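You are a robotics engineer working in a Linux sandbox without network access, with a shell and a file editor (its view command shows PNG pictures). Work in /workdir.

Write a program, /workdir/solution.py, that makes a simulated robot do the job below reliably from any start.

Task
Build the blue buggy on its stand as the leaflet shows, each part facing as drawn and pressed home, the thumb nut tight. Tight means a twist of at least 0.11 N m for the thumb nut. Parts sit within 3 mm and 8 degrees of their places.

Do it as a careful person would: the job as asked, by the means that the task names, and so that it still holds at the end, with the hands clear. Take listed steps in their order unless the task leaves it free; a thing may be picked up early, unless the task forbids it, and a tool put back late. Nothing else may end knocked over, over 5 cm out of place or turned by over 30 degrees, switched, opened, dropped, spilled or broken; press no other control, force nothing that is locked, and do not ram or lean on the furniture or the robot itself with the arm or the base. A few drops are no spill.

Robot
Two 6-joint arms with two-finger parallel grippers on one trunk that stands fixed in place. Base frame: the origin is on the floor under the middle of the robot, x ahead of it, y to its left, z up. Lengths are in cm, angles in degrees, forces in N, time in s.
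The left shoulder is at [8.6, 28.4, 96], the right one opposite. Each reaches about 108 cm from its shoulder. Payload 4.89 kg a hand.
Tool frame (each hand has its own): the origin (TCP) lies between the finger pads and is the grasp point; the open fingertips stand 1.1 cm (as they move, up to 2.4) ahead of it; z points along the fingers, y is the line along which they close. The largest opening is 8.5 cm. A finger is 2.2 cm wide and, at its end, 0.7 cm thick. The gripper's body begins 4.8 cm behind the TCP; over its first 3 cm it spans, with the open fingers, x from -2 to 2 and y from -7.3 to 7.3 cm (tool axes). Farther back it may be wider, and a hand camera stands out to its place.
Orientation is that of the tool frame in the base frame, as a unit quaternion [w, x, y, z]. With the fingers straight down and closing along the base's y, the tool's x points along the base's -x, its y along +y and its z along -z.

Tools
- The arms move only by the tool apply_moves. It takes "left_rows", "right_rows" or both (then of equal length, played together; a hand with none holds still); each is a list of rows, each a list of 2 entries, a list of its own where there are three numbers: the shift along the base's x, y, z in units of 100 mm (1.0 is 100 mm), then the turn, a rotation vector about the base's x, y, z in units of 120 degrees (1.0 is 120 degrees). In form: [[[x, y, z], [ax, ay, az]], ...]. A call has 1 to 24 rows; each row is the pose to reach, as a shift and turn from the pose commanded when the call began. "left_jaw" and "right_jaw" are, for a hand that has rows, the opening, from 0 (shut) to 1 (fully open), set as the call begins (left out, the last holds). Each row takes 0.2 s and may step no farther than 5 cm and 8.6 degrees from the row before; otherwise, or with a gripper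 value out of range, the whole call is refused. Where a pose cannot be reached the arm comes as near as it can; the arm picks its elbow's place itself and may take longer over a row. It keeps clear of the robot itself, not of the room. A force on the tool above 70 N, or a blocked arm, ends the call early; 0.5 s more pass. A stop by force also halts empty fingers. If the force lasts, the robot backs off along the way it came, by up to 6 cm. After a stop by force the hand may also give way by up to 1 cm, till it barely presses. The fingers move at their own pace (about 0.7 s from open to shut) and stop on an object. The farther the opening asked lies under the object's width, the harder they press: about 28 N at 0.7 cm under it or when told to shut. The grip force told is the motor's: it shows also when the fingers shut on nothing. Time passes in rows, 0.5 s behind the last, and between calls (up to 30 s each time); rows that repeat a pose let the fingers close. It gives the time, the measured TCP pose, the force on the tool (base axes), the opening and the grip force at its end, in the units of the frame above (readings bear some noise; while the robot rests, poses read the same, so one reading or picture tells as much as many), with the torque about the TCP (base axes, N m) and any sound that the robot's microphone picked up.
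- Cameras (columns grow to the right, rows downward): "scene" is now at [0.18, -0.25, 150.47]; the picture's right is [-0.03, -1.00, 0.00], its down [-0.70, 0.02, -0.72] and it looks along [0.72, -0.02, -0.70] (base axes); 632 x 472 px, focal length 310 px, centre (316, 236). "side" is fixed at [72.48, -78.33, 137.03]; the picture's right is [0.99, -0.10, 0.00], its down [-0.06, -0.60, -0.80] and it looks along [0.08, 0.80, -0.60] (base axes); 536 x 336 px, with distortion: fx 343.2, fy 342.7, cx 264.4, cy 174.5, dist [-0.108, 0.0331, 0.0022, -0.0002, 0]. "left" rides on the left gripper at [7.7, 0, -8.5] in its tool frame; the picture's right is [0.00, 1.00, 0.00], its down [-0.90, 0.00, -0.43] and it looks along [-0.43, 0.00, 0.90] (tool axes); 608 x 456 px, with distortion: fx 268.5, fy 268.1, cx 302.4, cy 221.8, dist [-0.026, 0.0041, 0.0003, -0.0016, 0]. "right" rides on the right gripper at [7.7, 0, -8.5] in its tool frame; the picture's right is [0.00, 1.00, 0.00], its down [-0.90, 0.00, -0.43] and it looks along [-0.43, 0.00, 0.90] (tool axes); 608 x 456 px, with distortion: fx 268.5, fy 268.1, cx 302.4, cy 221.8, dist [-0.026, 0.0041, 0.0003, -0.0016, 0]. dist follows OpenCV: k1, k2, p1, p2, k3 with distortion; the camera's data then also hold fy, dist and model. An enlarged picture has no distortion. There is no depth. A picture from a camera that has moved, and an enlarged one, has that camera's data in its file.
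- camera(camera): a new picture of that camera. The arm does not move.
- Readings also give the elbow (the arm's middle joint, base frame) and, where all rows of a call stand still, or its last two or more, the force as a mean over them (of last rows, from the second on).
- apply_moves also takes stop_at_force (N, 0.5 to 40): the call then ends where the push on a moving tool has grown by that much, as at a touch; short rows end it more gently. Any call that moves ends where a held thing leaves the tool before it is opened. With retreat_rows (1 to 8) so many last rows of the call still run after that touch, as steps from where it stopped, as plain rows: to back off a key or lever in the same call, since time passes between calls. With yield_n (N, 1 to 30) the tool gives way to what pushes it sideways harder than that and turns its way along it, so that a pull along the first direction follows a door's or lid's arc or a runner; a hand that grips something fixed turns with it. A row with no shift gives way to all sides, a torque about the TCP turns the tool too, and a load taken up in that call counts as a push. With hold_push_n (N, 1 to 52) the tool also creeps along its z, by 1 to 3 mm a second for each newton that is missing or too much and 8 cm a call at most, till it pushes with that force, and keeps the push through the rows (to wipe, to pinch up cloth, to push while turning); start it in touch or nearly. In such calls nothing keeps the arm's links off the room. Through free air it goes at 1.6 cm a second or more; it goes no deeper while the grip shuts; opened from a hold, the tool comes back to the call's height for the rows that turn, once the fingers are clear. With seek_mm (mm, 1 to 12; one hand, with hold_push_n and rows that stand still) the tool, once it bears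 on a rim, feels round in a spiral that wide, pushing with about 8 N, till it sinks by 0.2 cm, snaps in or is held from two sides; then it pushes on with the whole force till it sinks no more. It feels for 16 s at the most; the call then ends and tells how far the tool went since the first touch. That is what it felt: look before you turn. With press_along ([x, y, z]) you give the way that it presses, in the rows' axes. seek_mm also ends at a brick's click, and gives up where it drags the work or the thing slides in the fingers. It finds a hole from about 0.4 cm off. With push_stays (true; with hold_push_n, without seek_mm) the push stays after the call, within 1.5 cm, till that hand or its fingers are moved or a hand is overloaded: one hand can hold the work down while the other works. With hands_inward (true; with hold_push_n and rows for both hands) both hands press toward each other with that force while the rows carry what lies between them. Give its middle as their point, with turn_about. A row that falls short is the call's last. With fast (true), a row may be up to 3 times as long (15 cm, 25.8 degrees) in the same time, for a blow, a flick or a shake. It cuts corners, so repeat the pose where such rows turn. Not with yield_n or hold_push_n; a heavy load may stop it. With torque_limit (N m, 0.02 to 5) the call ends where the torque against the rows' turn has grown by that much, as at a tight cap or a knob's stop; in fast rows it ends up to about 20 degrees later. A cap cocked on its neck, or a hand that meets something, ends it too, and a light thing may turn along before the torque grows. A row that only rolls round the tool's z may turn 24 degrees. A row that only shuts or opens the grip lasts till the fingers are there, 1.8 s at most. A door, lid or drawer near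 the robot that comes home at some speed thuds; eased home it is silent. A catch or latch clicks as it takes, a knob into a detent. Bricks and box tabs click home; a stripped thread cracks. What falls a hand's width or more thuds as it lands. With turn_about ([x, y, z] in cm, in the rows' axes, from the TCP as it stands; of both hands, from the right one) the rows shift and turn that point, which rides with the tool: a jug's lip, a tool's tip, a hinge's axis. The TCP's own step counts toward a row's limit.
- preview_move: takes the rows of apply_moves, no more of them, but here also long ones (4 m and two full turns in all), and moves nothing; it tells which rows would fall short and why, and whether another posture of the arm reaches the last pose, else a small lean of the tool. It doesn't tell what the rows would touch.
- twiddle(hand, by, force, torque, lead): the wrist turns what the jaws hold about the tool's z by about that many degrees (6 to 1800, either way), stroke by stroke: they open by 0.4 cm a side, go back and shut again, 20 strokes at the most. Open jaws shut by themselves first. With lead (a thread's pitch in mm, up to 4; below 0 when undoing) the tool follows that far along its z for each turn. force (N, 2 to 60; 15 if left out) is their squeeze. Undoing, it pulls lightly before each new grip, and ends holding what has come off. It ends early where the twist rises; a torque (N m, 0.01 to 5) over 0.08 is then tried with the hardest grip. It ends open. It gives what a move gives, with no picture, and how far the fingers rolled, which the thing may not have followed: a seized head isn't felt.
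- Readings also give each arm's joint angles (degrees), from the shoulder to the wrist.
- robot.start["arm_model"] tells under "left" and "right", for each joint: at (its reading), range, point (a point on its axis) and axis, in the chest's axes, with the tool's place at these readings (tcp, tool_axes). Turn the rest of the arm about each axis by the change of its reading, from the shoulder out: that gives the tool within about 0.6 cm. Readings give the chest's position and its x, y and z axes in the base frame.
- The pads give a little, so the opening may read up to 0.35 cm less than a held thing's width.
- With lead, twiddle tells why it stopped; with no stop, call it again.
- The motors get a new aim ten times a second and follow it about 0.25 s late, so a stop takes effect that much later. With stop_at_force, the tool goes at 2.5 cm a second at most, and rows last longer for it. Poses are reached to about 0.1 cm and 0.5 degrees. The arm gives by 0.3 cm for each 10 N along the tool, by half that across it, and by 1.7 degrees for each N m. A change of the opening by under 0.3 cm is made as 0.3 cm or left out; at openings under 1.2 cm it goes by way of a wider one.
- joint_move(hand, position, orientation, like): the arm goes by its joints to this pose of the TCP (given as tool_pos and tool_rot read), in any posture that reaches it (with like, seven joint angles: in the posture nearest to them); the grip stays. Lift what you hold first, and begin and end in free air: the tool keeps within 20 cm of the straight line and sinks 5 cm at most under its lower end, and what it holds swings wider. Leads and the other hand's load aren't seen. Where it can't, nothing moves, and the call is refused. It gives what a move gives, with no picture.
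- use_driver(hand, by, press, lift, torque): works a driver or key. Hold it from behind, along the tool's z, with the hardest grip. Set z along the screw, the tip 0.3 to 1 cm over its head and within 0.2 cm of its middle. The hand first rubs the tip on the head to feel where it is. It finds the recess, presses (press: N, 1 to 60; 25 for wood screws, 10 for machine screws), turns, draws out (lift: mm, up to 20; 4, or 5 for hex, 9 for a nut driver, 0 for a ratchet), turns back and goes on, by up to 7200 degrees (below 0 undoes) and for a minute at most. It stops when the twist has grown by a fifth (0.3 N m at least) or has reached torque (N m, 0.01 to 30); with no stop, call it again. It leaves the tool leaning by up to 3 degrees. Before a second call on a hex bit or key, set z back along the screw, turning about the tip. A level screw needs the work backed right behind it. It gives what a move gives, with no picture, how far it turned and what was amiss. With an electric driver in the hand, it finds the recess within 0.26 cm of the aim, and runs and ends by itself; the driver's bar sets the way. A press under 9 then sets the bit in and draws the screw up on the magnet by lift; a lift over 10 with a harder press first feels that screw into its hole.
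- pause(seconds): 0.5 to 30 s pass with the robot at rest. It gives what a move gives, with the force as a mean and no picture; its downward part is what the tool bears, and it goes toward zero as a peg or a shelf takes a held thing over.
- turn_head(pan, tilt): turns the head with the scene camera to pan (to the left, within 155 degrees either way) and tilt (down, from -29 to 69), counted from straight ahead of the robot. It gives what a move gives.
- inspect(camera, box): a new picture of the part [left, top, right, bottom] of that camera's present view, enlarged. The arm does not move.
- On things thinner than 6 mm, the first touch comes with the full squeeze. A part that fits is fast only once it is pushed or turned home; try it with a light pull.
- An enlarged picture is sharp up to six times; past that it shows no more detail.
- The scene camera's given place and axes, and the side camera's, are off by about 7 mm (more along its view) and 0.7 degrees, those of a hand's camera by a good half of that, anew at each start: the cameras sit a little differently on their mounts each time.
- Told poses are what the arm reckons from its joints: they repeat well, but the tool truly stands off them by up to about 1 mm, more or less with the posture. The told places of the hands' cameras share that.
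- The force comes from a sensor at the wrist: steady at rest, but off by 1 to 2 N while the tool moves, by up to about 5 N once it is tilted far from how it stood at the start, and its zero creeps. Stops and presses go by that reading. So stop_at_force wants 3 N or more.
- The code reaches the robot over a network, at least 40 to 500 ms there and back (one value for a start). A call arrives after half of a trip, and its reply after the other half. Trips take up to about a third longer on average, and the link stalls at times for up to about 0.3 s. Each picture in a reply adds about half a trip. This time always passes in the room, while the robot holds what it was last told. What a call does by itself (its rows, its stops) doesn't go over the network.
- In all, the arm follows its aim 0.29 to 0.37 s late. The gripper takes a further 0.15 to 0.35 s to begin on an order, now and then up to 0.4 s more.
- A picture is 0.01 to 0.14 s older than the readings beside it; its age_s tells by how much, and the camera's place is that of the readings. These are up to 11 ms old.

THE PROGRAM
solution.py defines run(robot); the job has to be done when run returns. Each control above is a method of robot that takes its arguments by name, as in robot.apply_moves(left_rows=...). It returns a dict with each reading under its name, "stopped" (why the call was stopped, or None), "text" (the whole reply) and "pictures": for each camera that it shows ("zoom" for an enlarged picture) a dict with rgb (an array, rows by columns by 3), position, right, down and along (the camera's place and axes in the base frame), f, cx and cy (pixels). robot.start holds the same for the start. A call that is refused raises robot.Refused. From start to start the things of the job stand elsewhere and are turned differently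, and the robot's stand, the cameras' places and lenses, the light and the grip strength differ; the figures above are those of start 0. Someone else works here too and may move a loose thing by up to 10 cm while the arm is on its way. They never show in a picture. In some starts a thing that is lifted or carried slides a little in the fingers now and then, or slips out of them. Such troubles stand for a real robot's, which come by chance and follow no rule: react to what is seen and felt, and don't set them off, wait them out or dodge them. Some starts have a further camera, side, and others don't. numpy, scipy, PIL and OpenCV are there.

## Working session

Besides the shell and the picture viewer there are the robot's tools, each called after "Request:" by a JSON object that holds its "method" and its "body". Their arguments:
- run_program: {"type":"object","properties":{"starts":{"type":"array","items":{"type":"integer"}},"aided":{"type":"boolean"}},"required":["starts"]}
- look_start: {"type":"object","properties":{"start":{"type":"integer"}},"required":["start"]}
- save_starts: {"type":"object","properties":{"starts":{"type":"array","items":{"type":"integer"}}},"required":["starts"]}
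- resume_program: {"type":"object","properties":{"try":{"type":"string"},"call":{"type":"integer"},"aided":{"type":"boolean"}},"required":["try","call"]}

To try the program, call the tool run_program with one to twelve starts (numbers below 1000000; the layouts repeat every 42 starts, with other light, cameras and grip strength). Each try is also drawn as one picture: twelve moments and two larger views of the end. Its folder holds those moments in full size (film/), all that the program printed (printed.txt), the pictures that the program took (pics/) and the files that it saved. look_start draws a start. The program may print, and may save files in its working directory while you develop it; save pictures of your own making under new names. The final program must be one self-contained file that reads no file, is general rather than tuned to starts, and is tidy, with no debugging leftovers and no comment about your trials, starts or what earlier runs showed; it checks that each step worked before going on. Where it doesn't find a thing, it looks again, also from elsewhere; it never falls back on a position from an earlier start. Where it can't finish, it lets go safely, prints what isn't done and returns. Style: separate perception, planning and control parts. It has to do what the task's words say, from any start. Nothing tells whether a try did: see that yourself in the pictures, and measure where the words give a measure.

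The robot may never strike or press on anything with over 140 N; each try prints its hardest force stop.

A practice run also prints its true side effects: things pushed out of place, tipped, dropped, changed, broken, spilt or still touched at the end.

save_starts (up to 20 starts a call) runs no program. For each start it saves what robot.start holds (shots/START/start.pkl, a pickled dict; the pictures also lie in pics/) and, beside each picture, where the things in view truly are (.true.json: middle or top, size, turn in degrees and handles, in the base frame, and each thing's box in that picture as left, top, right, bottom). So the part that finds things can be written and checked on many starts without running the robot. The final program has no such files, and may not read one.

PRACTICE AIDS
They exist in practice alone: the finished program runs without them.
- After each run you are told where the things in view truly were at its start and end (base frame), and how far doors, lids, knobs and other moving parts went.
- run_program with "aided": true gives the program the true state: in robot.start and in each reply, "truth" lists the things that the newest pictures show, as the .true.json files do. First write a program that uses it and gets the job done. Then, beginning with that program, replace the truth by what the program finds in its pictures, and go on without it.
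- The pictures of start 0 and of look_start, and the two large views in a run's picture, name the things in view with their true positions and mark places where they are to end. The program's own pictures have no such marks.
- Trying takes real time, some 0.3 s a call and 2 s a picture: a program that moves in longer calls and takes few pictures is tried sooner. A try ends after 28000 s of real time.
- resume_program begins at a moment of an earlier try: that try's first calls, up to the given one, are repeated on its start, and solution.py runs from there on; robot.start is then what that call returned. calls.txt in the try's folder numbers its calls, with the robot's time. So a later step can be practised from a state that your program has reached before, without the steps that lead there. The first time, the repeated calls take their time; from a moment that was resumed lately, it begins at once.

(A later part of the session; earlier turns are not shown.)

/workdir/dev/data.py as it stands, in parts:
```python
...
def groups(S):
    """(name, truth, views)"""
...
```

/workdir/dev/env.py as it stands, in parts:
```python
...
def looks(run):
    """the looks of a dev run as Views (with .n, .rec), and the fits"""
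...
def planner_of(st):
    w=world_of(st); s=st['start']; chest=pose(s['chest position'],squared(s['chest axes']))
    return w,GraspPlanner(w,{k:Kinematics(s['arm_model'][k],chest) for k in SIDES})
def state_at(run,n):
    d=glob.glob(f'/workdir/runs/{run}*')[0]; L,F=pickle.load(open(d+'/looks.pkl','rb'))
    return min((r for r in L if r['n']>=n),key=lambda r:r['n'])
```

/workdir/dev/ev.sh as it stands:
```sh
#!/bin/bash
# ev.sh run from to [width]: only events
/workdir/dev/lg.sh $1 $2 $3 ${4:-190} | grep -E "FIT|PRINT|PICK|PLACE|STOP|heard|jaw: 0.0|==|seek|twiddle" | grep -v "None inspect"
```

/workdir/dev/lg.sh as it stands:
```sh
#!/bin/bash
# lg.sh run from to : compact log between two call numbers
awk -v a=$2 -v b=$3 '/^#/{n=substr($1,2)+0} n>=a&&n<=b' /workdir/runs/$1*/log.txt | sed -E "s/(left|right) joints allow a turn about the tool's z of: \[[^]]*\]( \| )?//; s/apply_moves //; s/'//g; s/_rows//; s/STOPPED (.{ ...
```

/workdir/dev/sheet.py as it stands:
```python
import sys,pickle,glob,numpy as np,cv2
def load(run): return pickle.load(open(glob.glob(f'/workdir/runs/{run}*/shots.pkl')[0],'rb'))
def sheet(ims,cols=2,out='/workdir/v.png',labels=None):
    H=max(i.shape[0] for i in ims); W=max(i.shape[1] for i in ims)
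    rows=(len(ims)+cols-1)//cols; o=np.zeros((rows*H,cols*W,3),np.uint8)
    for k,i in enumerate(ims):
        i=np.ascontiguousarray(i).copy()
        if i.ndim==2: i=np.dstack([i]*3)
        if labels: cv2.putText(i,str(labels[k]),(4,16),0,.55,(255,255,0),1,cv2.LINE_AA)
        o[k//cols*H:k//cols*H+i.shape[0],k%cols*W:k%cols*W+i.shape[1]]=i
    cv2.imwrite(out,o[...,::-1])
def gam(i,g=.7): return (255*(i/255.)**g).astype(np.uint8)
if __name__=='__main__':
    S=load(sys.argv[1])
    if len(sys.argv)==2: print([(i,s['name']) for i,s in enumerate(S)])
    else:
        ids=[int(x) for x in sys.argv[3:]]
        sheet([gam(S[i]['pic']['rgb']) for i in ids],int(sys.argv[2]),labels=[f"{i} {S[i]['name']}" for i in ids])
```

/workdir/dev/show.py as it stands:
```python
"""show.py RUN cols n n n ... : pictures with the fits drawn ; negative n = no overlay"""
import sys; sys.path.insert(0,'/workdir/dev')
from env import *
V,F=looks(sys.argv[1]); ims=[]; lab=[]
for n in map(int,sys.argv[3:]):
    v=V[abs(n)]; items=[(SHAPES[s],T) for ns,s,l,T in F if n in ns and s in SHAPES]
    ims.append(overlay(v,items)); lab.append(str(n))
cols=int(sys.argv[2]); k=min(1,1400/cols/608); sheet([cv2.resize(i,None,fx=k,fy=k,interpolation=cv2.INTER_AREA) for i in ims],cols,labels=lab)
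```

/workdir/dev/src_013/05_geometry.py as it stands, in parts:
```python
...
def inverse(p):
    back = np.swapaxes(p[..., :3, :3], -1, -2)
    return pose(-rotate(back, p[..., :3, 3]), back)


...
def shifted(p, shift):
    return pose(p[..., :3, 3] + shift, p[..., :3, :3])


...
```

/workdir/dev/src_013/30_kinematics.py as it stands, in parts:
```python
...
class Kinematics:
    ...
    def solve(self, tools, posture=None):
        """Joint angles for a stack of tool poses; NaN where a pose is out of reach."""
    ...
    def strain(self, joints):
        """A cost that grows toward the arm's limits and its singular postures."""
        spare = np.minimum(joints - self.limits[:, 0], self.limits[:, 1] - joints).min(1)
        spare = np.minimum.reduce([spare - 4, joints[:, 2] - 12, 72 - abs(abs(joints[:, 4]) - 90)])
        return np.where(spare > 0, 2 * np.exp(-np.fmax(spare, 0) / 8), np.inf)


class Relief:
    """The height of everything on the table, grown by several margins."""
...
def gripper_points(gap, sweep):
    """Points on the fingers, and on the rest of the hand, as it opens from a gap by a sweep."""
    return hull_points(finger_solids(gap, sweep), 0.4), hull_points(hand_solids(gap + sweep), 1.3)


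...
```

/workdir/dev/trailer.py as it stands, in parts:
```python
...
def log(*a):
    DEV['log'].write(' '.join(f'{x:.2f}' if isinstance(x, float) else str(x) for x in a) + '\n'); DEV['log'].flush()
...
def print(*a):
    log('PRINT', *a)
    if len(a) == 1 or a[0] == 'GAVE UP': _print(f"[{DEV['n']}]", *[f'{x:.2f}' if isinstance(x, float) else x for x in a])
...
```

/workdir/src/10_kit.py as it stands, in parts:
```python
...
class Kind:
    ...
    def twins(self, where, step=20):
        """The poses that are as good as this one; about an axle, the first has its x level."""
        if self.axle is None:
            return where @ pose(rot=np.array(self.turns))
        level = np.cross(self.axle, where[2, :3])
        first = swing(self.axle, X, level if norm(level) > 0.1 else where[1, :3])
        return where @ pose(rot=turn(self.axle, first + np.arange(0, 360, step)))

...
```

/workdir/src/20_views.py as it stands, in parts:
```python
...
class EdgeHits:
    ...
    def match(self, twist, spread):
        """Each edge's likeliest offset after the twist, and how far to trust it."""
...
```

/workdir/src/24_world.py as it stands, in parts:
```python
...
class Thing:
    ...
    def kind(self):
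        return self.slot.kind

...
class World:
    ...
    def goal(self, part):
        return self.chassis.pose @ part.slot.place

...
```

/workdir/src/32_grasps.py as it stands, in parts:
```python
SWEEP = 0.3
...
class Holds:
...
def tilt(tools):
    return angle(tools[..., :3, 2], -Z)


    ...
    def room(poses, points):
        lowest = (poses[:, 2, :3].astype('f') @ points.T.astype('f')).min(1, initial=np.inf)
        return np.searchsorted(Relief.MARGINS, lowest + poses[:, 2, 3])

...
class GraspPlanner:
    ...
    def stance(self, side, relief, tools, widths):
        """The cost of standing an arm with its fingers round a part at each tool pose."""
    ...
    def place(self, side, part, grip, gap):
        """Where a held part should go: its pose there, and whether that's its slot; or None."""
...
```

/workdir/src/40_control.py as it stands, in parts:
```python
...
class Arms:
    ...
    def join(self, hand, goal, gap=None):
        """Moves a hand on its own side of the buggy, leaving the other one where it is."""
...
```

```bash
cd /workdir; python3 dev/show.py 017_start7 4 -435 -438 -441 -485 -488 -490 -537 -426; cp v.png v1.png; dev/ev.sh 017_start3 100 564 | grep -E "receiver" | cut -c1-170
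```

```text
   FIT find_near receiver [101, 104] e0.73 p0.64 n769 [ 91.21 -37.56  74.88] up [1.   0.   0.02] [ -0.08   0.57  -0.64 134.74  43.38 -21.37]
===== install receiver from call 439 real 1491
   PICK receiver right cost 59.7 hold 7.7 w 2.35 open 3.8 tilt 38 at [ 2.18 -1.29 -0.43]
   FIT pick receiver [442] e0.85 p0.80 n400 [ 91.21 -37.6   74.83] up [ 1.   -0.    0.02] [ 0.01 -0.03 -0.05 -0.42 -0.15 -0.15]
   FIT find_in_hand receiver [447] e0.83 p0.78 n337 [ 91.29 -37.6   78.32] up [1.   0.   0.03] [ 0.01 -0.    0.06  0.46  0.28 -0.43]
   FIT find_in_hand receiver [452] e0.83 p0.72 n322 [64.81 -4.03 77.43] up [ 0.   -1.   -0.01] [-0.01 -0.    0.    0.12  0.38 -0.08]
== locate receiver
   FIT find_near receiver [459, 462] e0.75 p0.69 n800 [64.93 -3.96 75.48] up [-0.    1.   -0.01] [  0.14   0.09   0.03 156.18 -89.41  -0.67]
   FIT find_near receiver [459, 462, 465] e0.74 p0.62 n1143 [64.93 -3.96 75.47] up [ 0.    1.   -0.01] [ 0.    0.   -0.01  0.27  0.03  0.03]
   PICK receiver right cost 38.3 hold 7.7 w 2.35 open 3.8 tilt 53 at [-2.18  1.29 -0.43]
   FIT pick receiver [468] e0.87 p0.82 n340 [64.87 -3.96 75.41] up [0.01 1.   0.  ] [-0.06  0.   -0.06 -0.1  -0.66  0.39]
   FIT find_in_hand receiver [473] e0.85 p0.83 n310 [64.88 -3.99 78.97] up [0.01 1.   0.  ] [-0.02  0.05  0.09  0.11 -0.41 -0.57]
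   FIT find_in_hand receiver [477] e0.81 p0.13 n310 [64.83 -4.   76.76] up [-1.    0.03  0.  ] [ 0.   -0.   -0.05 -1.23  0.82  0.06]
== locate receiver
   FIT find_near receiver [484, 487] e0.74 p0.43 n800 [64.81 -3.94 74.88] up [-1.   -0.01 -0.04] [ 0.09  0.11  0.04 -0.74 -2.69 -0.26]
   PICK receiver left cost 16.0 hold 0.9 w 2.58 open 4.1 tilt 55 at [-1.76  0.    1.8 ]
   FIT pick receiver [490] e0.81 p0.40 n272 [64.78 -3.93 74.79] up [-1.   -0.   -0.03] [-0.03  0.01 -0.08 -0.2   0.59  0.43]
   FIT find_in_hand receiver [495] e0.81 p0.20 n213 [64.8  -3.92 78.29] up [-1.   -0.   -0.02] [-0.01 -0.   -0.02  0.26  0.86  0.02]
PRINT receiver: it sits badly in the fingers
== locate receiver
   FIT find_near receiver [502, 505] e0.79 p0.33 n769 [64.81 -3.91 74.79] up [-1.   -0.01 -0.01] [ 0.01  0.01  0.01  0.45 -0.07 -0.53]
   PICK receiver right cost 19.0 hold 0.9 w 2.58 open 3.2 tilt 61 at [-1.51  0.    2.02]
   FIT pick receiver [510] e0.85 p0.10 n357 [64.69 -3.85 74.76] up [-1.   -0.01 -0.01] [-0.12  0.05 -0.03  0.05  0.08  0.2 ]
   FIT find_in_hand receiver [515] e0.77 p0.12 n337 [64.68 -3.84 78.22] up [-1.   -0.01 -0.01] [-0.09  0.03 -0.02 -0.03  0.02 -0.29]
   FIT find_in_hand receiver [520] e0.82 p0.55 n336 [79.04 -5.12 82.23] up [ 0. -0.  1.] [-0.01  0.    0.01  0.01 -0.15  0.02]
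   FIT find_in_hand receiver [521] e0.81 p0.53 n336 [79.04 -5.15 82.23] up [ 0. -0.  1.] [-0.01  0.    0.   -0.05 -0.13 -0.06]
PRINT receiver left 0.82
PRINT receiver left after push 0.61
PRINT receiver left after seek 0.34
PRINT receiver force 12 False left 0.32
PRINT receiver force 22 False left 0.07
PRINT receiver force 32 False left 0.04
   FIT find_in_hand receiver [529] e0.83 p0.46 n160 [79.05 -5.12 80.58] up [-0.02 -0.    1.  ] [-0.   -0.    0.02  0.04  1.68 -0.04]
   MISFIT receiver [0.03 0.05 1.66] [ 0.02  0.05  0.03 -0.08  1.11  1.23]
   FIT _check receiver [533, 536] e0.75 p0.38 n579 [79.12 -5.15 80.6 ] up [-0.02  0.    1.  ] [ 0.07 -0.03  0.02  0.14 -0.23  0.31]
   FIT _check receiver [533, 536] e0.75 p0.38 n579 [79.13 -5.15 80.6 ] up [-0.01  0.    1.  ] [0.03 0.01 0.02 0.15 1.07 1.8 ]
   MISFIT receiver [0.02 0.02 2.1 ] [0.03 0.01 0.02 0.15 1.07 1.8 ]
PRINT receiver force 12 False left 0.10
PRINT receiver force 22 False left 0.10
PRINT receiver force 32 False left 0.10
   FIT _check receiver [547, 550] e0.76 p0.38 n612 [79.11 -5.14 80.6 ] up [-0.  0.  1.] [-0.02  0.01 -0.    0.06 -0.79 -0.06]
   FIT _check receiver [547, 550] e0.76 p0.38 n612 [79.11 -5.14 80.6 ] up [-0.  0.  1.] [ 0.   -0.    0.02  0.18  0.13  1.71]
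   MISFIT receiver [0.02 0.   1.73] [ 0.   -0.    0.02  0.18  0.13  1.71]
PRINT receiver force 12 False left 0.12
PRINT receiver force 22 False left 0.11
PRINT receiver force 32 False left 0.12
   FIT _check receiver [561, 564] e0.75 p0.37 n612 [79.13 -5.13 80.59] up [-0.  0.  1.] [ 0.02  0.01 -0.01  0.09 -0.01  0.12]
   FIT _check receiver [561, 564] e0.75 p0.38 n612 [79.13 -5.13 80.59] up [-0.  0.  1.] [-0.   -0.    0.02  0.27  0.13  1.76]
   MISFIT receiver [0.02 0.   1.81] [-0.   -0.    0.02  0.28  0.13  1.79]
```

View /workdir/v1.png

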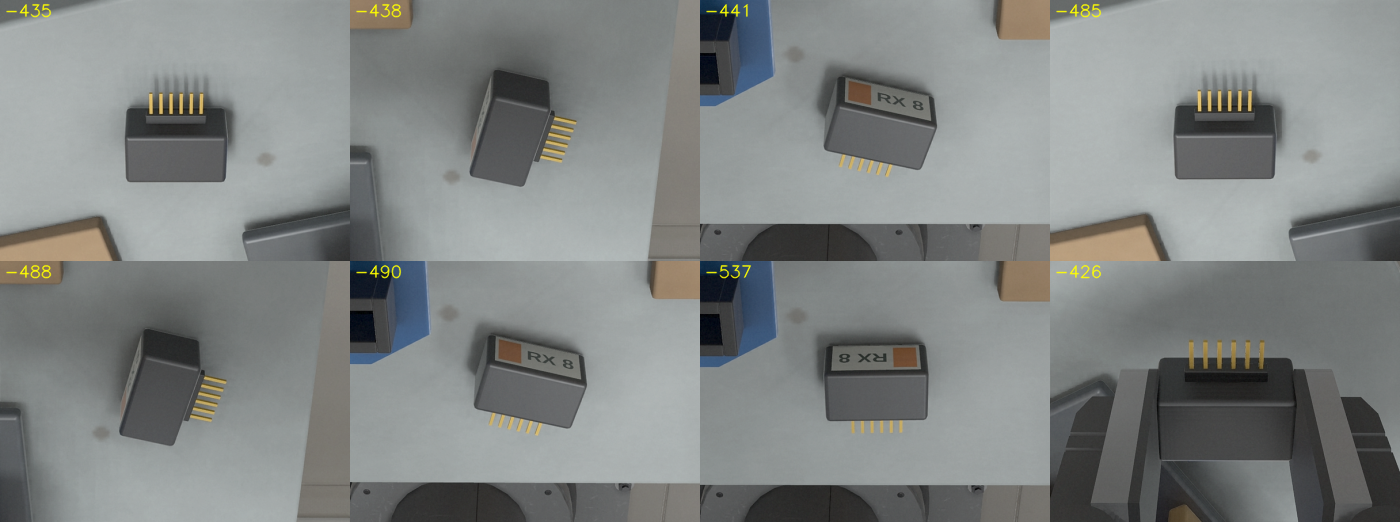

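```bash
cd /workdir; dev/lg.sh 017_start5 118 195 200 | grep -v "None inspect" | sed -n '/install right motor/,$p'
```

```text
===== install right motor from call 132 real 351
   PICK right motor right cost 2.8 hold 0.9 w 1.90 open 3.4 tilt 8 at [-1.88  0.    2.51]
#133 279.0 {right: 9, right_jaw: 0.4} -> [91.24, -25.43, 81.76] F[-1.3, -0.2, -0.5] gap 3.46  
   FIT pick motor [134] e0.84 p0.63 n311 [ 90.98 -26.    75.74] up [-0.  0.  1.] [-0.01  0.    0.   -0.43  0.19  0.  ]
#135 280.6 {right: 2} -> [91.22, -25.33, 80.61] F[-0.9, 0.1, 0.2] gap 3.46  
#136 282.6 {right: 6, stop_at_force: 5} -> [91.22, -25.38, 78.24] F[-1.0, 0.0, 0.0] gap 3.46  
#137 284.3 {right: 1, right_jaw: 0.0} -> [91.22, -25.38, 78.24] F[-1.1, 0.3, 0.7] gap 1.92  
#138 286.2 {right: 5} -> [91.2, -25.35, 81.74] F[-0.8, -0.1, -1.0] gap 1.89  
   FIT find_in_hand motor [139] e0.82 p0.48 n210 [ 90.97 -26.02  79.2 ] up [0. 0. 1.] [-0.01 -0.   -0.02  0.02 -0.18 -0.13]
   PLACE slot=True [88.41 -3.8  79.85] up [-0. -0.  1.] tilt 7
#140 288.3 {right: 2} -> [91.18, -25.36, 86.28] F[-0.5, 0.1, -0.8] gap 1.89  
#141 290.3 {right: 6} -> [86.55, -3.8, 86.18] F[-1.2, -0.9, -0.3] gap 1.89  
#142 291.7 {right: 3} -> [86.52, -3.81, 84.16] F[-0.8, -0.6, -0.1] gap 1.89  
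   FIT find_in_hand motor [143] e0.88 p0.58 n210 [86.29 -4.48 81.66] up [ 0. -0.  1.] [-0.    0.   -0.   -0.24  0.07  0.08]
   FIT find_in_hand motor [144] e0.85 p0.59 n211 [86.3  -4.48 81.66] up [ 0. -0.  1.] [-0.   -0.   -0.   -0.17 -0.1   0.  ]
   FIT _line_up chassis [144] e0.75 p0.65 n382 [83.4  -0.09 80.62] up [0. 0. 1.] [-0.01 -0.04  0.01  0.03 -0.04  0.01]
#145 294.2 {right: 1} -> [86.53, -3.91, 83.42] F[-0.5, 0.3, -0.4] gap 1.89  
#146 296.9 {right: 9, stop_at_force: 4} -> [86.57, -3.9, 82.36] F[-0.9, -0.1, 0.3] gap 1.89  
PRINT right motor left -0.05
#147 301.2 {stop_at_force: 10, right: 24} -> [86.59, -3.89, 82.34] F[-0.1, -0.4, 1.5] gap 1.89 STOPPED stopped in row 18 (right hand): force
PRINT right motor force 10 True left -0.07
   FIT find_in_hand motor [148] e0.87 p0.64 n192 [86.31 -4.55 79.83] up [ 0. -0.  1.] [-0.01 -0.    0.01  0.05  0.11 -0.01]
   MISFIT right motor [-0.04  0.06  0.42] [ 0.02 -0.07 -0.04 -0.21 -0.05 -0.36]
#149 303.3 {right: 1, right_jaw: 0.32} -> [86.59, -3.9, 82.34] F[-0.6, -0.6, 0.5] gap 2.69  
#150 305.1 {right: 5} -> [86.68, -3.91, 85.82] F[-0.5, -1.1, -0.2] gap 2.69  
#151 306.4 {right: 1} -> [86.64, -3.93, 87.33] F[-0.2, -0.3, -0.5] gap 2.69  
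#152 308.3 {right: 2, right_jaw: 1.0} -> [81.9, -4.52, 91.51] F[-0.3, -0.5, 0.2] gap 8.48  
#154 311.9 {right: 12, right_jaw: 1.0} -> [86.04, -8.63, 91.58] F[-0.7, -0.2, -0.7] gap 8.48  
#155 312.9 {right: 1} -> [86.24, -8.83, 91.61] F[-0.4, -0.4, 0.3] gap 8.48  
   FIT track_chassis chassis [153, 156] e0.69 p0.71 n1478 [83.38 -0.11 80.57] up [0.01 0.   1.  ] [-0.02 -0.06 -0.03  0.01 -0.43 -0.22]
   FIT _check motor [153, 156] e0.77 p0.72 n583 [86.32 -4.55 79.81] up [ 0.02 -0.02  1.  ] [ 0.01 -0.   -0.01 -0.97 -0.82 -0.21]
   FIT _check motor [153, 156] e0.77 p0.72 n583 [86.32 -4.55 79.81] up [ 0.02 -0.02  1.  ] [ 0.06 -0.03 -0.03 -1.13 -0.49 -0.35]
   MISFIT right motor [-0.04  0.06  1.29] [ 0.06 -0.03 -0.03 -1.14 -0.48 -0.35]
===== install left motor from call 156 real 400
   PICK left motor left cost 2.8 hold 0.9 w 1.90 open 3.4 tilt 8 at [-1.88  0.   -2.51]
#157 317.5 {right: 13, right_jaw: 1.0} -> [53.89, -45.81, 105.19] F[-0.7, 0.1, 0.0] gap 8.48  
#158 318.7 {right: 1} -> [52.0, -48.05, 105.98] F[-0.4, -0.1, -0.1] gap 8.48  
#159 322.2 {left: 13, left_jaw: 0.4} -> [90.92, 23.83, 81.81] F[-0.6, -0.7, 0.4] gap 3.39  
   FIT pick motor [160] e0.83 p0.62 n298 [90.77 24.54 75.76] up [ 0.  0. -1.] [-0.03 -0.01 -0.04 -0.18  0.09 -0.11]
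#161 323.8 {left: 2} -> [90.89, 23.86, 80.71] F[-0.5, -0.8, 0.5] gap 3.39  
#162 326.1 {left: 7, stop_at_force: 5} -> [90.9, 23.87, 78.29] F[-0.8, -0.6, 0.5] gap 3.39  
#163 327.7 {left: 1, left_jaw: 0.0} -> [90.9, 23.87, 78.28] F[-0.7, -0.8, 1.1] gap 1.89  
#164 329.8 {left: 5} -> [90.85, 23.87, 81.75] F[-0.2, -0.5, -0.4] gap 1.89  
   FIT find_in_hand motor [165] e0.78 p0.62 n203 [90.76 24.57 79.22] up [-0.    0.01 -1.  ] [ 0.04  0.04 -0.03 -0.32  0.31 -0.1 ]
   PLACE slot=True [88.42  3.7  79.85] up [-0.  0. -1.] tilt 8
#166 331.9 {left: 2} -> [90.89, 23.89, 86.26] F[-0.5, -0.4, -0.6] gap 1.89  
#167 334.0 {left: 6} -> [86.48, 3.65, 86.23] F[-0.5, -0.2, -0.1] gap 1.89  
#168 335.4 {left: 3} -> [86.49, 3.69, 84.11] F[-0.4, -0.4, -0.1] gap 1.89  
   FIT find_in_hand motor [169] e0.79 p0.54 n200 [86.31  4.37 81.61] up [-0.    0.01 -1.  ] [ 0.    0.   -0.   -0.2  -0.02  0.01]
   FIT find_in_hand motor [170] e0.78 p0.51 n201 [86.32  4.37 81.62] up [ 0.    0.01 -1.  ] [ 0.   -0.   -0.01 -0.06 -0.04 -0.  ]
   FIT _line_up chassis [170] e0.72 p0.66 n388 [83.38 -0.02 80.63] up [ 0. -0.  1.] [-0.03  0.03  0.02 -0.01 -0.01 -0.1 ]
#171 337.8 {left: 1} -> [86.51, 3.68, 83.43] F[-0.1, -0.7, -0.2] gap 1.89  
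#172 340.5 {left: 9, stop_at_force: 4} -> [86.48, 3.63, 82.47] F[-0.5, -0.6, 0.3] gap 1.89  
PRINT left motor left 0.05
#173 345.2 {stop_at_force: 10, left: 24} -> [86.51, 3.63, 82.38] F[-0.2, -0.8, 1.9] gap 1.89 STOPPED stopped in row 20 (left hand): force
PRINT left motor force 10 True left -0.04
   FIT find_in_hand motor [174] e0.81 p0.59 n183 [86.33  4.33 79.88] up [ 0.  0. -1.] [ 0.01  0.    0.01 -0.09 -0.03  0.04]
   MISFIT left motor [0.   0.07 0.12] [ 0.04 -0.05  0.   -0.   -0.04  0.11]
#175 347.4 {left: 1, left_jaw: 0.32} -> [86.51, 3.63, 82.39] F[-0.4, -0.6, 0.4] gap 2.69  
#176 349.2 {left: 5} -> [86.5, 3.51, 85.81] F[-0.4, -0.6, -0.4] gap 2.69  
#177 350.4 {left: 1} -> [86.51, 3.52, 87.31] F[-0.5, -0.6, -0.4] gap 2.69  
#178 352.3 {left: 2, left_jaw: 1.0} -> [81.94, 4.33, 91.56] F[-0.3, -0.8, -0.3] gap 8.48  
#180 355.9 {left: 12, left_jaw: 1.0} -> [86.19, 8.58, 91.63] F[0.0, -0.9, 0.8] gap 8.48  
#181 356.9 {left: 1} -> [86.32, 8.71, 91.64] F[0.2, -1.4, 0.9] gap 8.48  
   FIT track_chassis chassis [179, 182] e0.75 p0.72 n1473 [83.37 -0.06 80.65] up [-0.  0.  1.] [-0.03 -0.01  0.04  0.19  0.03 -0.1 ]
   FIT _check motor [179, 182] e0.82 p0.67 n626 [86.32  4.3  79.89] up [-0.    0.01 -1.  ] [-0.01 -0.04  0.01 -0.75  0.14 -0.25]
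   FIT _check motor [179, 182] e0.82 p0.67 n627 [86.32  4.3  79.89] up [-0.    0.01 -1.  ] [ 0.03 -0.04 -0.01 -0.93  0.06 -0.14]
   MISFIT left motor [-0.02  0.05  0.95] [ 0.03 -0.04 -0.01 -0.93  0.06 -0.14]
===== install motor clamp from call 182 real 454
   PICK motor clamp left cost 1.8 hold 0.0 w 2.00 open 3.5 tilt 7 at [ 0.   -0.25 -1.92]
#183 363.2 {left: 12, left_jaw: 0.41} -> [80.85, 16.67, 86.4] F[0.4, -1.4, 1.1] gap 3.55  
#184 366.4 {left: 12} -> [75.52, 24.45, 81.3] F[0.5, -1.3, 1.4] gap 3.55  
   FIT pick clamp [185] e0.90 p0.75 n298 [75.46 24.18 75.87] up [ 0.    0.01 -1.  ] [-0.   -0.01 -0.03 -0.47  0.17 -0.04]
#186 368.0 {left: 2} -> [75.46, 24.44, 80.18] F[0.2, -0.4, 0.7] gap 3.55  
#187 370.1 {left: 6, stop_at_force: 5} -> [75.48, 24.46, 77.78] F[0.4, -0.5, 0.9] gap 3.55  
#188 371.7 {left: 1, left_jaw: 0.0} -> [75.47, 24.46, 77.77] F[0.6, -0.5, 1.3] gap 1.98  
#189 373.6 {left: 5} -> [75.43, 24.45, 81.26] F[0.2, -0.8, 0.1] gap 1.98  
   FIT find_in_hand clamp [190] e0.83 p0.43 n265 [75.45 24.21 79.36] up [ 0.01  0.   -1.  ] [-0.03  0.07 -0.01 -0.02 -0.04  0.02]
   PLACE None
PRINT motor clamp: it sits badly in the fingers
#191 375.8 {left: 1, left_jaw: 0.0} -> [75.44, 24.45, 81.25] F[0.1, -0.8, 0.4] gap 1.98  
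#192 376.9 {left: 1} -> [75.44, 24.45, 81.25] F[0.3, -0.6, 0.5] gap 1.98  
#193 381.3 {left: 18, stop_at_force: 3} -> [75.49, 24.45, 77.86] F[0.2, -1.1, 0.8] gap 1.98  
#194 383.4 {left: 1, left_jaw: 0.33} -> [75.49, 24.46, 77.85] F[0.4, -1.1, 1.0] gap 2.85  
#195 385.3 {left: 5} -> [75.46, 24.44, 81.4] F[0.5, -0.9, 0.2] gap 2.85  
== locate motor clamp
```

```bash
cd /workdir; cat > dev/r3.py <<'EOF'
from env import *
rec=state_at('017_start5',190); w,P=planner_of(rec['state']); p=w.parts[2]
V,F=looks('017_start5'); T=[f[3] for f in F if f[0]==[190]][0]; grip=inverse(rec['tool'])@T
relief=Relief(w,p); print(inverse(grip),rec['gap'])
for g in p.kind.twins(w.goal(p)):
    t=(g@inverse(grip))[None]; a=P.arms['left']; j=a.solve(t)
    f,h=gripper_points(2.0,SWEEP)
    print(t[0,:3,3],tilt(t),j.round(),a.strain(j),a.strain(a.solve(shifted(t,8*Z))),relief.room(t,f),relief.room(t,h),P.stance('left',relief,t,np.array([2.0])))
print([ (q.slot.name,q.middle) for q in w.parts])
print(P.place('left',p,grip,rec['gap']))
EOF
cd dev; python3 r3.py
```

```text
[[-0.   -1.   -0.    0.05]
 [ 0.99 -0.    0.13 -0.19]
 [-0.13 -0.    0.99 -1.92]
 [ 0.    0.    0.    1.  ]] 1.98
[87.35 -0.24 79.43] [172.52] [[nan nan nan nan nan nan]] [inf] [inf] [0] [0] [inf]
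[87.35  0.14 83.28] [7.48] [[ 17.  70.  24.  97.  83. 107.]] [0.42] [inf] [3] [5] [inf]
[87.26 -0.24 83.28] [7.48] [[nan nan nan nan nan nan]] [inf] [inf] [3] [5] [inf]
[87.26  0.14 79.43] [172.52] [[nan nan nan nan nan nan]] [inf] [inf] [0] [0] [inf]
[('right motor', array([86.32, -4.55, 79.81])), ('left motor', array([86.32,  4.3 , 79.89])), ('motor clamp', array([75.4 , 24.19, 79.35])), ('thumb nut', array([ 87.8 , -19.59,  75.38])), ('right wheel', array([ 91.13, -15.58,  77.4 ])), ('left wheel', array([89.49, 14.23, 77.48])), ('controller', array([83.05, 24.76, 76.31])), ('driver shield', array([ 77.41, -32.87,  75.15])), ('battery pack', array([78.95, -9.12, 75.4 ])), ('receiver', array([ 86.8 , -33.93,  74.73])), ('distance sensor', array([82.52, 15.64, 75.62])), ('right lamp', array([93.78, 18.69, 75.34])), ('left lamp', array([ 80.99, -15.61,  75.3 ]))]
None
```

```bash
cd /workdir; dev/lg.sh 017_start2 250 300 200 | grep -v "None inspect" | cut -c1-180;  dev/ev.sh 017_start3 285 312
```

```text
#250 710.1 {left: 1} -> [88.1, 13.21, 80.49] F[0.1, -0.1, -0.3] gap 5.57  
#251 712.8 {left: 11, stop_at_force: 4} -> [88.18, 12.7, 80.55] F[0.4, 1.1, -0.4] gap 5.57 STOPPED stopped in row 8 (left hand): force
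PRINT left wheel left 0.74
#252 714.8 {left: 8, stop_at_force: 8} -> [88.21, 12.68, 80.54] F[-0.4, 1.9, 0.1] gap 5.57 STOPPED stopped in row 5 (left hand): force
PRINT left wheel left after push 0.72
#253 718.1 {stop_at_force: 12, left: 24, right_rows: 24} -> [88.57, -4.14, 81.68] F[-0.1, -2.5, 1.1] gap 0.0 -> [88.23, 12.65, 80.59] F[-0.7, 2.3, -0.1] gap 5.57 STOPPED stopped in
PRINT left wheel force 12 False left 0.69
#254 721.8 {stop_at_force: 22, left: 24, right_rows: 24} -> [88.66, -4.16, 81.8] F[-1.4, -3.5, 1.2] gap 0.0 -> [88.24, 12.64, 80.58] F[-0.3, 2.4, -1.1] gap 5.57 STOPPED stopped in 
PRINT left wheel force 22 False left 0.68
#255 725.7 {stop_at_force: 32, left: 24, right_rows: 24} -> [88.76, -4.13, 81.89] F[-0.9, -4.0, 0.6] gap 0.0 -> [88.3, 12.59, 80.55] F[-0.6, 3.5, -1.0] gap 5.57 STOPPED stopped in 
PRINT left wheel force 32 False left 0.63
   FIT find_in_hand wheel [256] e0.55 p0.55 n386 [88.58 11.99 79.82] up [ 0.34 -0.01 -0.94] [ 0.    0.   -0.    0.03 -0.04  0.03]
   MISFIT left wheel [0.65 0.18 0.57] [0.17 0.65 0.06 0.47 0.   0.33]
#257 728.7 {left: 1, left_jaw: 0.75} -> [88.25, 12.49, 80.64] F[-0.1, 0.1, 0.2] gap 6.44  
#258 730.8 {left: 5} -> [87.0, 12.44, 83.96] F[-0.3, -0.1, -0.5] gap 6.44  
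#259 732.4 {right: 3} -> [88.87, -6.01, 82.01] F[0.1, -0.1, 1.0] gap 0.0  
#260 736.6 {right: 15, right_jaw: 1.0} -> [53.95, -45.69, 104.65] F[0.2, -0.2, 0.6] gap 8.51  
#261 737.9 {right: 1} -> [52.04, -48.0, 105.94] F[0.6, 0.0, 0.1] gap 8.51  
#262 739.4 {left: 1} -> [86.98, 12.38, 85.44] F[-0.6, -0.8, -0.8] gap 6.44  
#263 741.2 {left: 4, left_jaw: 1.0} -> [87.5, 16.09, 91.63] F[0.2, -0.7, 0.0] gap 8.51  
#265 745.5 {left: 12, left_jaw: 1.0} -> [85.41, 11.04, 91.61] F[-0.5, -0.4, -0.2] gap 8.51  
#266 747.2 {left: 3} -> [84.88, 9.83, 91.59] F[-0.1, 0.2, -0.1] gap 8.51  
   FIT track_chassis chassis [264, 267] e0.75 p0.69 n449 [83.36  4.99 80.5 ] up [-0. -0.  1.] [ 0.06 -0.07 -0.   -0.1   0.06  0.35]
   FIT _check wheel [264, 267] e0.19 p0.19 n743 [88.39 11.85 79.58] up [ 0.34  0.02 -0.94] [-0.19 -0.15 -0.23 -1.77  0.13 -7.82]
   FIT _check wheel [264, 267] e0.22 p0.16 n620 [88.35 11.26 79.33] up [ 0.35 -0.14 -0.93] [ 0.02  0.   -0.4   8.17 -0.37  5.12]
PRINT left wheel: it doesnt show in its place
== locate left wheel
#268 749.7 {left: 1, left_jaw: 1.0} -> [84.88, 9.85, 91.58] F[-0.2, 0.7, -0.1] gap 8.51  
#270 754.2 {left: 13, left_jaw: 1.0} -> [86.4, 15.73, 91.61] F[0.7, -1.0, 0.3] gap 8.51  
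   FIT find_near wheel [269, 271] e0.42 p0.60 n744 [86.64 13.81 81.02] up [ 0.06  0.46 -0.88] [ -1.94   1.81   1.2  -27.85  15.43  -3.91]
   MISFIT left wheel [ 2.52  2.1  27.52] [ -1.67   2.51   1.27 -27.52  -0.05   0.2 ]
   PICK left wheel left cost 2.9 hold 0.6 w 5.60 open 7.1 tilt 35 at [ 0.   -0.76 -1.2 ]
#272 764.1 {left: 12, left_jaw: 0.84} -> [86.52, 15.34, 88.81] F[0.4, -0.1, 1.2] gap 7.13  
#273 767.0 {left: 9} -> [86.63, 15.02, 86.75] F[0.7, -0.4, 1.4] gap 7.13  
#274 768.4 {left: 2} -> [86.64, 15.05, 85.2] F[1.1, -0.5, 2.0] gap 7.13  
   FIT pick wheel [275] e0.21 p0.06 n400 [86.64 13.74 81.02] up [ 0.    0.48 -0.88] [-0.01 -0.07  0.   -1.03 -0.1  -0.16]
PRINT left wheel: it isnt where it was
== locate left wheel
#276 770.7 {left: 1} -> [86.62, 15.08, 86.68] F[1.1, -1.1, 0.5] gap 7.13  
#277 773.5 {left: 9, left_jaw: 1.0} -> [83.56, 10.73, 92.77] F[-0.9, 0.4, -0.6] gap 8.51  
#279 778.0 {left: 13, left_jaw: 1.0} -> [83.61, 16.89, 92.8] F[-0.3, -0.6, 0.0] gap 8.51  
   FIT find_near wheel [278, 280] e0.36 p0.65 n727 [88.69 15.61 76.24] up [0.01 0.98 0.2 ] [   2.04    1.79   -4.78  -40.44   79.58 -105.78]
#281 784.1 {left: 12, left_jaw: 1.0} -> [88.26, 16.19, 89.83] F[-0.5, 0.1, 0.4] gap 8.51  
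#282 786.2 {left: 5} -> [89.95, 15.92, 88.7] F[-0.6, -0.2, 0.0] gap 8.51  
   FIT find_near wheel [278, 280, 283] e0.71 p0.60 n1078 [89.27 15.9  75.8 ] up [ 0.11 -0.99  0.1 ] [   0.58    0.29   -0.43 -132.18  107.89   25.86]
   PICK left wheel left cost 5.4 hold 0.2 w 5.60 open 7.1 tilt 51 at [ 0.   -1.01 -1.14]
#284 796.6 {left: 12, left_jaw: 0.84} -> [89.76, 16.21, 86.53] F[0.4, -0.9, 1.3] gap 7.13  
#285 800.1 {left: 12} -> [89.57, 16.52, 84.34] F[1.0, -0.9, 1.5] gap 7.13  
#286 803.5 {left: 12} -> [89.25, 16.84, 82.22] F[1.7, -0.9, 1.7] gap 7.13  
#287 805.0 {left: 2} -> [89.22, 16.91, 81.99] F[1.3, -1.0, 1.5] gap 7.13  
#288 806.5 {left: 2} -> [89.26, 16.8, 80.44] F[1.2, -0.7, 2.3] gap 7.13  
   FIT pick wheel [289] e0.67 p0.53 n400 [89.24 15.72 75.91] up [ 0.   -0.99 -0.15] [-0.03 -0.17  0.11 -0.11  0.11  0.03]
#290 808.8 {left: 2} -> [89.24, 16.7, 79.55] F[1.1, -0.7, 2.5] gap 7.13  
#291 811.2 {left: 7, stop_at_force: 5} -> [89.23, 16.7, 77.07] F[1.4, -1.2, 2.4] gap 7.13  
#292 813.5 {left: 1, left_jaw: 0.0} -> [89.23, 16.7, 77.07] F[0.7, -1.3, 1.9] gap 5.57  
#293 815.6 {left: 5} -> [89.23, 16.67, 80.53] F[1.5, -0.8, 1.3] gap 5.57  
   FIT find_in_hand wheel [294] e0.72 p0.56 n385 [89.19 15.67 79.44] up [ 0.01 -0.99 -0.15] [-0.   -0.08  0.1   0.42  0.01  0.11]
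   PLACE slot=True [88.31 11.3  79.75] up [-0. -0. -1.] tilt 30
#295 820.4 {left: 2} -> [89.2, 16.68, 85.04] F[0.9, -0.3, 0.4] gap 5.57  
#296 823.9 {left: 12} -> [88.81, 15.55, 85.03] F[1.5, -0.3, 1.3] gap 5.57  
#297 827.3 {left: 12} -> [88.4, 14.42, 85.12] F[0.9, -0.6, 0.9] gap 5.57  
#298 828.8 {left: 2} -> [88.32, 14.21, 85.05] F[1.5, 0.0, 1.8] gap 5.57  
#299 830.7 {left: 4} -> [88.3, 14.22, 81.01] F[1.7, -0.7, 1.8] gap 5.57  
   FIT find_in_hand wheel [300] e0.70 p0.64 n383 [88.3  13.33 79.79] up [ 0.  0. -1.] [ 0.    0.02  0.01 -0.17  0.06  0.1 ]
#285 749.2 {stop_at_force: 12, left: 24, right_rows: 24} -> [83.45, -14.31, 81.82] F[-1.0, -1.6, -1.2] gap 0.0 -> [83.13, 2.58, 80.61] F[-0.8, 1.2, -0.4] gap 5.56 STOPPED stopped in row 11 (
PRINT left wheel force 12 False left 0.68
#286 752.5 {stop_at_force: 22, left: 24, right_rows: 24} -> [83.48, -14.34, 81.82] F[-0.9, -2.0, -1.6] gap 0.0 -> [83.19, 2.54, 80.59] F[-1.1, 1.7, -1.0] gap 5.56 STOPPED stopped in row 13 (
PRINT left wheel force 22 False left 0.64
#287 755.9 {stop_at_force: 32, left: 24, right_rows: 24} -> [83.57, -14.36, 81.89] F[-1.7, -1.6, -2.0] gap 0.0 -> [83.29, 2.47, 80.59] F[0.0, 2.7, -1.1] gap 5.56 STOPPED stopped in row 14 (l
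PRINT left wheel force 32 False left 0.57
   FIT find_in_hand wheel [288] e0.64 p0.76 n323 [83.62  1.86 79.79] up [ 0.34 -0.   -0.94] [ 0.   -0.   -0.   -0.19  0.    0.06]
   MISFIT left wheel [0.64 0.28 0.5 ] [ 0.26  0.64 -0.1   0.29  0.    0.41]
   FIT track_chassis chassis [297, 300] e0.73 p0.72 n621 [78.37 -5.18 80.69] up [0. 0. 1.] [ 0.03 -0.13  0.01  0.01 -0.19 -0.35]
   FIT _check wheel [297, 300] e0.23 p0.45 n646 [83.33  2.08 80.28] up [ 0.34 -0.05 -0.94] [-0.29  0.22  0.5   2.83 -0.   -3.15]
   FIT _check wheel [297, 300] e0.21 p0.35 n800 [83.42  1.07 79.96] up [ 0.34 -0.04 -0.94] [-0.01  0.05  0.01  2.23 -0.05  0.69]
PRINT left wheel: it doesnt show in its place
== locate left wheel
   FIT find_near wheel [302, 305] e0.23 p0.88 n528 [85.16  1.05 77.92] up [-0.86 -0.47  0.18] [  1.55  -0.82  -1.86 131.74  -0.78 -68.54]
   FIT find_near wheel [302, 305, 308] e0.63 p0.81 n900 [86.33  2.25 76.94] up [-0.91  0.01  0.41] [  1.17   1.19  -0.98  29.81  -8.57 -10.59]
   PICK left wheel left cost 13.6 hold 2.3 w 5.60 open 6.2 tilt 7 at [ 0.    0.22 -1.68]
   FIT pick wheel [311] e0.67 p0.64 n319 [86.34  2.24 76.89] up [ 0.  0. -1.] [ 0.01 -0.01 -0.05 -0.05  0.02 -0.2 ]
```

```bash
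cd /workdir; cat > dev/ins.py <<'EOF'
import sys,re,glob,collections
D=collections.defaultdict(list)
for pat in sys.argv[1:]:
  for d in sorted(glob.glob(f'/workdir/runs/{pat}*')):
    cur=None
    for l in open(d+'/log.txt'):
        m=re.match(r'PRINT (.*?) (left after push|left after seek|left|force \d+ \w+ left) (-?[\d.]+)$',l.strip())
        if 'heard: ' in l and cur is not None: cur.append('<'+l.split('heard: ')[1].split('|')[0].strip()[:12]+'>')
        if 'since the first touch' in l and cur is not None: cur.append(re.search(r'first touch: (\[.*?\])',l).group(1).replace(' ',''))
        if not m: continue
        n,k,v=m.groups()
        if k=='left': cur=[d.split('start')[1]+':',v]; D[n.replace('right ','').replace('left ','')].append(cur)
        elif cur is not None: cur.append({'left after push':'p','left after seek':'s'}.get(k,'f'+k.split()[1]+'=')+v)
for n,L in D.items():
    print(n)
    for c in L: print('   ',' '.join(c))
EOF
python3 dev/ins.py 017 | grep -v "^    [0-9]*: -\?0.0[0-9] f10=-\?0.[01][0-9]$"
```

```text
motor
    8: 0.28 p0.26 f10=0.24
motor clamp
    8: 0.01 f10=-0.03 f10=-0.18 f10=-0.28
thumb nut
    2: 0.46
    3: 0.51
    6: 0.51
    7: 0.88 p0.45
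    8: 0.50
wheel
    2: 0.06 f12=0.07 <snap> f22=-0.04
    2: 0.74 p0.72 f12=0.69 f22=0.68 f32=0.63
    2: 0.05 f12=0.03 <snap> f22=-0.11
    3: 0.08 f12=0.05 <snap> f22=-0.04
    3: 0.92 p0.79 [0.0,-0.14,-0.04] s0.66 f12=0.68 f22=0.64 f32=0.57
    3: 0.64 p0.61 f12=0.57 f22=0.43 <snap> f32=-0.10
    5: 0.02 f12=-0.02 <snap> f22=-0.13 f12=0.10 f22=-0.23 f32=-0.35
    5: 0.90 p0.80 [0.13,-0.55,0.6] s0.23 f12=-0.09 f22=-0.17 f32=-0.38
    6: 0.02 f12=-0.01 <snap> f22=-0.13
    6: 0.05 f12=0.01 <snap> f22=-0.09
    7: 0.09 f12=0.05 <snap> f22=-0.06
    7: 0.05 f12=0.01 <snap> f22=-0.10
    8: 0.07 f12=0.02 <snap> f22=-0.11
    8: 0.08 f12=0.08 <snap> f22=-0.05
controller
    2: 0.07 f12=0.07 <snap> f22=-0.06
    3: 0.09 f12=0.08 <snap> f22=-0.05
    5: 0.16 f12=0.07 <snap> f22=-0.03
    6: 0.40 p0.06 f12=0.07 <snap> f22=-0.06
    7: 0.08 f12=0.08 <snap> f22=-0.05
    8: 0.10 f12=0.10 <snap> f22=-0.04
driver shield
    2: 0.48 p0.43 [-0.03,-0.03,-0.22] s0.19 <snap> f12=0.01
    3: 0.54 p0.46 [-0.07,-0.1,-0.18] s0.29 f12=0.29 <snap> f22=0.07
    5: 0.49 p0.42 f12=0.26 <snap> f22=-0.08
    6: 0.47 p0.43 [-0.15,-0.22,-0.06] s0.37 f12=0.27 <snap> f22=-0.09
    7: 0.51 p0.45 [-0.16,-0.19,-0.16] s0.27 f12=0.27 <snap> f22=-0.05
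    8: 0.53 p0.45 [0.05,0.08,-0.21] s0.28 f12=0.27 <snap> f22=-0.03
battery pack
    2: 0.80 p0.54 f12=0.42 <snap> f22=-0.02 <thud>
    3: 1.10 p0.60 f12=0.53 <snap> f22=0.09
    5: 0.77 p0.48 f12=0.38 <snap> f22=-0.05
    6: 0.83 p0.54 f12=0.46 <snap> f22=0.01
    7: 0.87 p0.56 f12=0.44 <snap> f22=0.01
    8: 0.80 p0.56 f12=0.47 <snap> f22=-0.01
distance sensor
    2: 0.52 p0.40 <snap> f12=-0.05
    3: 0.52 p0.47 [-0.01,0.06,-0.29] s0.17 <snap> f12=-0.04
    6: 0.56 p0.34 <snap> f12=-0.01
    7: 0.52 p0.30 f12=0.23 <snap> f22=-0.07
    8: 0.61 p0.36 <snap> f12=0.00
lamp
    2: 0.88 p0.50 f12=0.20 <snap> f22=0.02
    2: 0.60 p0.41 <snap> f12=0.08
    3: 0.72 p0.55 f12=0.42 <snap> f22=-0.05
    3: 0.61 p0.42 f12=0.29 <snap> f22=-0.09
    5: 0.85 p0.52 <snap> f12=0.24
    5: 0.60 p0.38 f12=0.28 <snap> f22=-0.19
    6: 0.70 p0.52 f12=0.42 <snap> f22=0.01
    6: 0.59 p0.45 f12=0.35 <snap> f22=-0.20
    7: 0.81 p0.81 [-0.03,-0.02,-0.14] s0.65
    7: 0.73 p0.73 [-0.1,0.22,-0.52] s0.17 <snap> f12=-0.19
    8: 0.71 p0.57 f12=0.44 <snap> f22=-0.56 f12=0.23 f22=0.15 f32=0.13
    8: 0.88 p0.51 f12=0.39 <snap> f22=-0.19
receiver
    3: 0.82 p0.61 [0.05,-0.09,-0.23] s0.34 f12=0.32 f22=0.07 f32=0.04 f12=0.10 f22=0.10 f32=0.10 f12=0.12 f22=0.11 f32=0.12
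    5: 0.57 p0.54 [0.02,0.04,-0.29] s0.24 <snap> f12=-0.03
    6: 0.59 p0.34 <snap> f12=0.08
```

```bash
cd /workdir; grep -n "=====" runs/017_start8/log.txt | cut -c1-80 | tr '\n' ';'; dev/ev.sh 017_start8 140 215 170 | sed -n '/install right motor/,$p' | grep -v "FIT pick\|jaw: 0.0"
```

```text
149:===== install right motor from call 109 real 289;189:===== install left motor from call 133 real 343;232:===== install motor clamp from call 159 real 401;297:===== install thumb nut from call 202 real 527;336:===== install right wheel from call 228 real 771;383:===== install left wheel from call 260 real 875;430:===== install controller from call 292 real 977;471:===== install driver shield from call 318 real 1045;514:===== install battery pack from call 344 real 1131;589:===== install receiver from call 394 real 1275;1212:===== install distance sensor from call 859 real 2326;1255:===== install right lamp from call 887 real 2396;1455:===== install left lamp from call 1027 real 2740;
```

```bash
cd /workdir; dev/lg.sh 017_start8 885 1030 230 | grep -E "PICK|PLACE|PRINT|blocked|MISFIT|FIT (track|_check|find_near)" | cut -c1-200; dev/lg.sh 017_start8 915 920 330
```

```text
   FIT track_chassis chassis [884, 887] e0.69 p0.71 n511 [78.35  0.05 80.5 ] up [ 0.01 -0.    1.  ] [ 0.06  0.02  0.   -0.04 -0.35 -0.05]
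   FIT _check sensor [884, 887] e0.68 p0.72 n762 [69.37  0.08 80.31] up [-0. -0.  1.] [ 0.02  0.01  0.02 -0.07 -0.05 -0.47]
   FIT _check sensor [884, 887] e0.68 p0.72 n762 [69.37  0.08 80.31] up [-0. -0.  1.] [-0.02 -0.01 -0.02  0.    0.4  -0.41]
   MISFIT distance sensor [-0.01  0.02  0.58] [-0.02 -0.01 -0.02  0.    0.41 -0.4 ]
   PICK right lamp right cost 47.6 hold 3.8 w 1.60 open 3.1 tilt 7 at [-2.7   0.    0.33]
   PLACE slot=False [65.01  7.49 74.85] up [-1.  0.  0.] tilt 8
   FIT find_near lamp [906, 909] e0.70 p0.51 n696 [64.68  8.08 74.76] up [-1.    0.01 -0.  ] [-0.05  0.01 -0.03  0.52  0.08 -0.16]
   PICK right lamp left cost 36.7 hold 6.0 w 2.85 open 3.4 tilt 23 at [-1.83 -1.43 -0.62]
   PLACE slot=False [68.16 36.62 74.76] up [ 0. -1.  0.] tilt 67
PRINT right lamp: the left arm fell short (stopped in row 1 (left hand): the arm was blocked (forearm on something outside); the commanded pose is now the measured one)
   FIT find_near lamp [927, 930] e0.63 p0.52 n767 [64.87  8.11 74.89] up [-1.    0.   -0.01] [-0.02 -0.02  0.03  0.49  0.04  0.41]
   PICK right lamp left cost 35.8 hold 6.1 w 2.85 open 3.4 tilt 38 at [-1.58 -1.63 -0.62]
   PLACE slot=False [75.97 35.59 74.76] up [ 0. -1.  0.] tilt 52
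   FIT find_near lamp [950, 953] e0.48 p0.72 n552 [75.61 34.79 74.66] up [0.66 0.71 0.24] [  -0.08   -0.27   -0.03  -58.47 -122.68  -14.71]
   PICK right lamp None
PRINT right lamp: the fingers cant get at it
   FIT find_near lamp [955, 958] e0.56 p0.52 n704 [75.51 34.8  74.66] up [-0.06 -0.98  0.19] [ -0.15   0.03   0.    62.41 121.53  29.29]
   PICK right lamp left cost 6.9 hold 1.4 w 1.73 open 3.2 tilt 56 at [ 0.04 -1.45  1.93]
   PLACE slot=True [69.69 -3.75 80.9 ] up [0. 0. 1.] tilt 22
PRINT right lamp: the left arm fell short (stopped in row 2 (left hand): the arm was blocked; the commanded pose is now the measured one)
   FIT find_near lamp [974, 977] e0.60 p0.72 n558 [75.6 34.7 74.6] up [-0.01 -0.98  0.2 ] [-0.02  0.07 -0.03 -0.89 -1.76  0.89]
   PICK right lamp left cost 6.9 hold 1.4 w 1.73 open 3.2 tilt 56 at [ 0.04 -1.45  1.93]
PRINT right lamp: the fingers met something on their way down
   FIT find_near lamp [985, 988] e0.61 p0.71 n557 [75.61 34.69 74.59] up [-0.   -0.98  0.2 ] [ 0.    0.06 -0.03 -0.16 -0.22  0.02]
   PICK right lamp left cost 7.2 hold 1.3 w 1.73 open 3.2 tilt 49 at [ 0.04 -1.69  1.73]
   PLACE slot=True [69.69 -3.75 80.9 ] up [0. 0. 1.] tilt 30
PRINT right lamp left 0.71
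PRINT right lamp left after push 0.57
PRINT right lamp force 12 False left 0.44
PRINT right lamp force 22 True left -0.56
   FIT track_chassis chassis [1010, 1013] e0.62 p0.67 n229 [78.53  0.13 80.45] up [-0.  0.  1.] [ 0.24  0.1  -0.05  0.03  0.01 -0.14]
   FIT _check lamp [1010, 1013] e0.53 p0.59 n443 [69.88 -3.64 80.24] up [ 0.04 -0.    1.  ] [ 0.08 -0.02  0.52 -0.66 -2.43  1.71]
   FIT _check lamp [1010, 1013] e0.61 p0.53 n450 [69.86 -3.76 80.43] up [0.01 0.01 1.  ] [-0.1  -0.13  0.2   0.37 -0.73  0.27]
   MISFIT right lamp [0.2  0.16 0.86] [-0.1  -0.13  0.2   0.37 -0.73  0.27]
PRINT right lamp force 12 False left 0.23
PRINT right lamp force 22 False left 0.15
PRINT right lamp force 32 False left 0.13
   FIT track_chassis chassis [1024, 1027] e0.68 p0.67 n171 [78.37  0.08 80.46] up [0. 0. 1.] [-0.15 -0.05 -0.04  0.04 -0.1   0.01]
   FIT _check lamp [1024, 1027] e0.75 p0.44 n402 [69.8  -3.7  80.21] up [ 0.01 -0.01  1.  ] [-0.06  0.06 -0.22 -0.86  0.19 -1.08]
   FIT _check lamp [1024, 1027] e0.75 p0.44 n402 [69.8  -3.71 80.21] up [ 0.01 -0.01  1.  ] [-0.   -0.01 -0.01 -0.74 -0.37 -0.83]
   MISFIT right lamp [-0.01  0.02  1.05] [-0.   -0.01 -0.01 -0.5  -0.43 -0.82]
   PICK left lamp left cost 6.7 hold 1.1 w 1.73 open 3.2 tilt 48 at [ 0.04 -0.91  2.18]
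#915 1959.5 {left: 1, left_jaw: 0.0} -> [63.51, 7.34, 76.69] F[-0.2, 0.9, 1.1] gap 2.83  
#916 1961.4 {left: 5} -> [63.5, 7.34, 80.23] F[-0.3, 0.6, 0.3] gap 2.83  
#917 None inspect {camera: left, box: [238, 233, 372, 334]}  
   FIT find_in_hand lamp [917] e0.79 p0.24 n299 [64.8   8.01 78.35] up [-1. -0. -0.] [ 0.04 -0.04 -0.02 -0.23  0.3  -0.05]
   PLACE slot=False [68.16 36.62 74.76] up [ 0. -1.  0.] tilt 67
#918 1966.5 {left: 13} -> [68.83, 37.4, 78.32] F[3.9, -6.4, -3.3] gap 2.83  
#919 1967.7 {left: 1} -> [68.83, 37.8, 78.27] F[4.7, -7.0, -3.9] gap 2.83 STOP stops so far: 1
PRINT right lamp: the left arm fell short (stopped in row 1 (left hand): the arm was blocked (forearm on something outside); the commanded pose is now the measured one)
#920 1968.7 {left: 1, left_jaw: 0.0} -> [68.84, 37.8, 78.27] F[4.3, -6.9, -3.9] gap 2.83  the left forearm leant on something, up to 5 N | stops so far: 1
```

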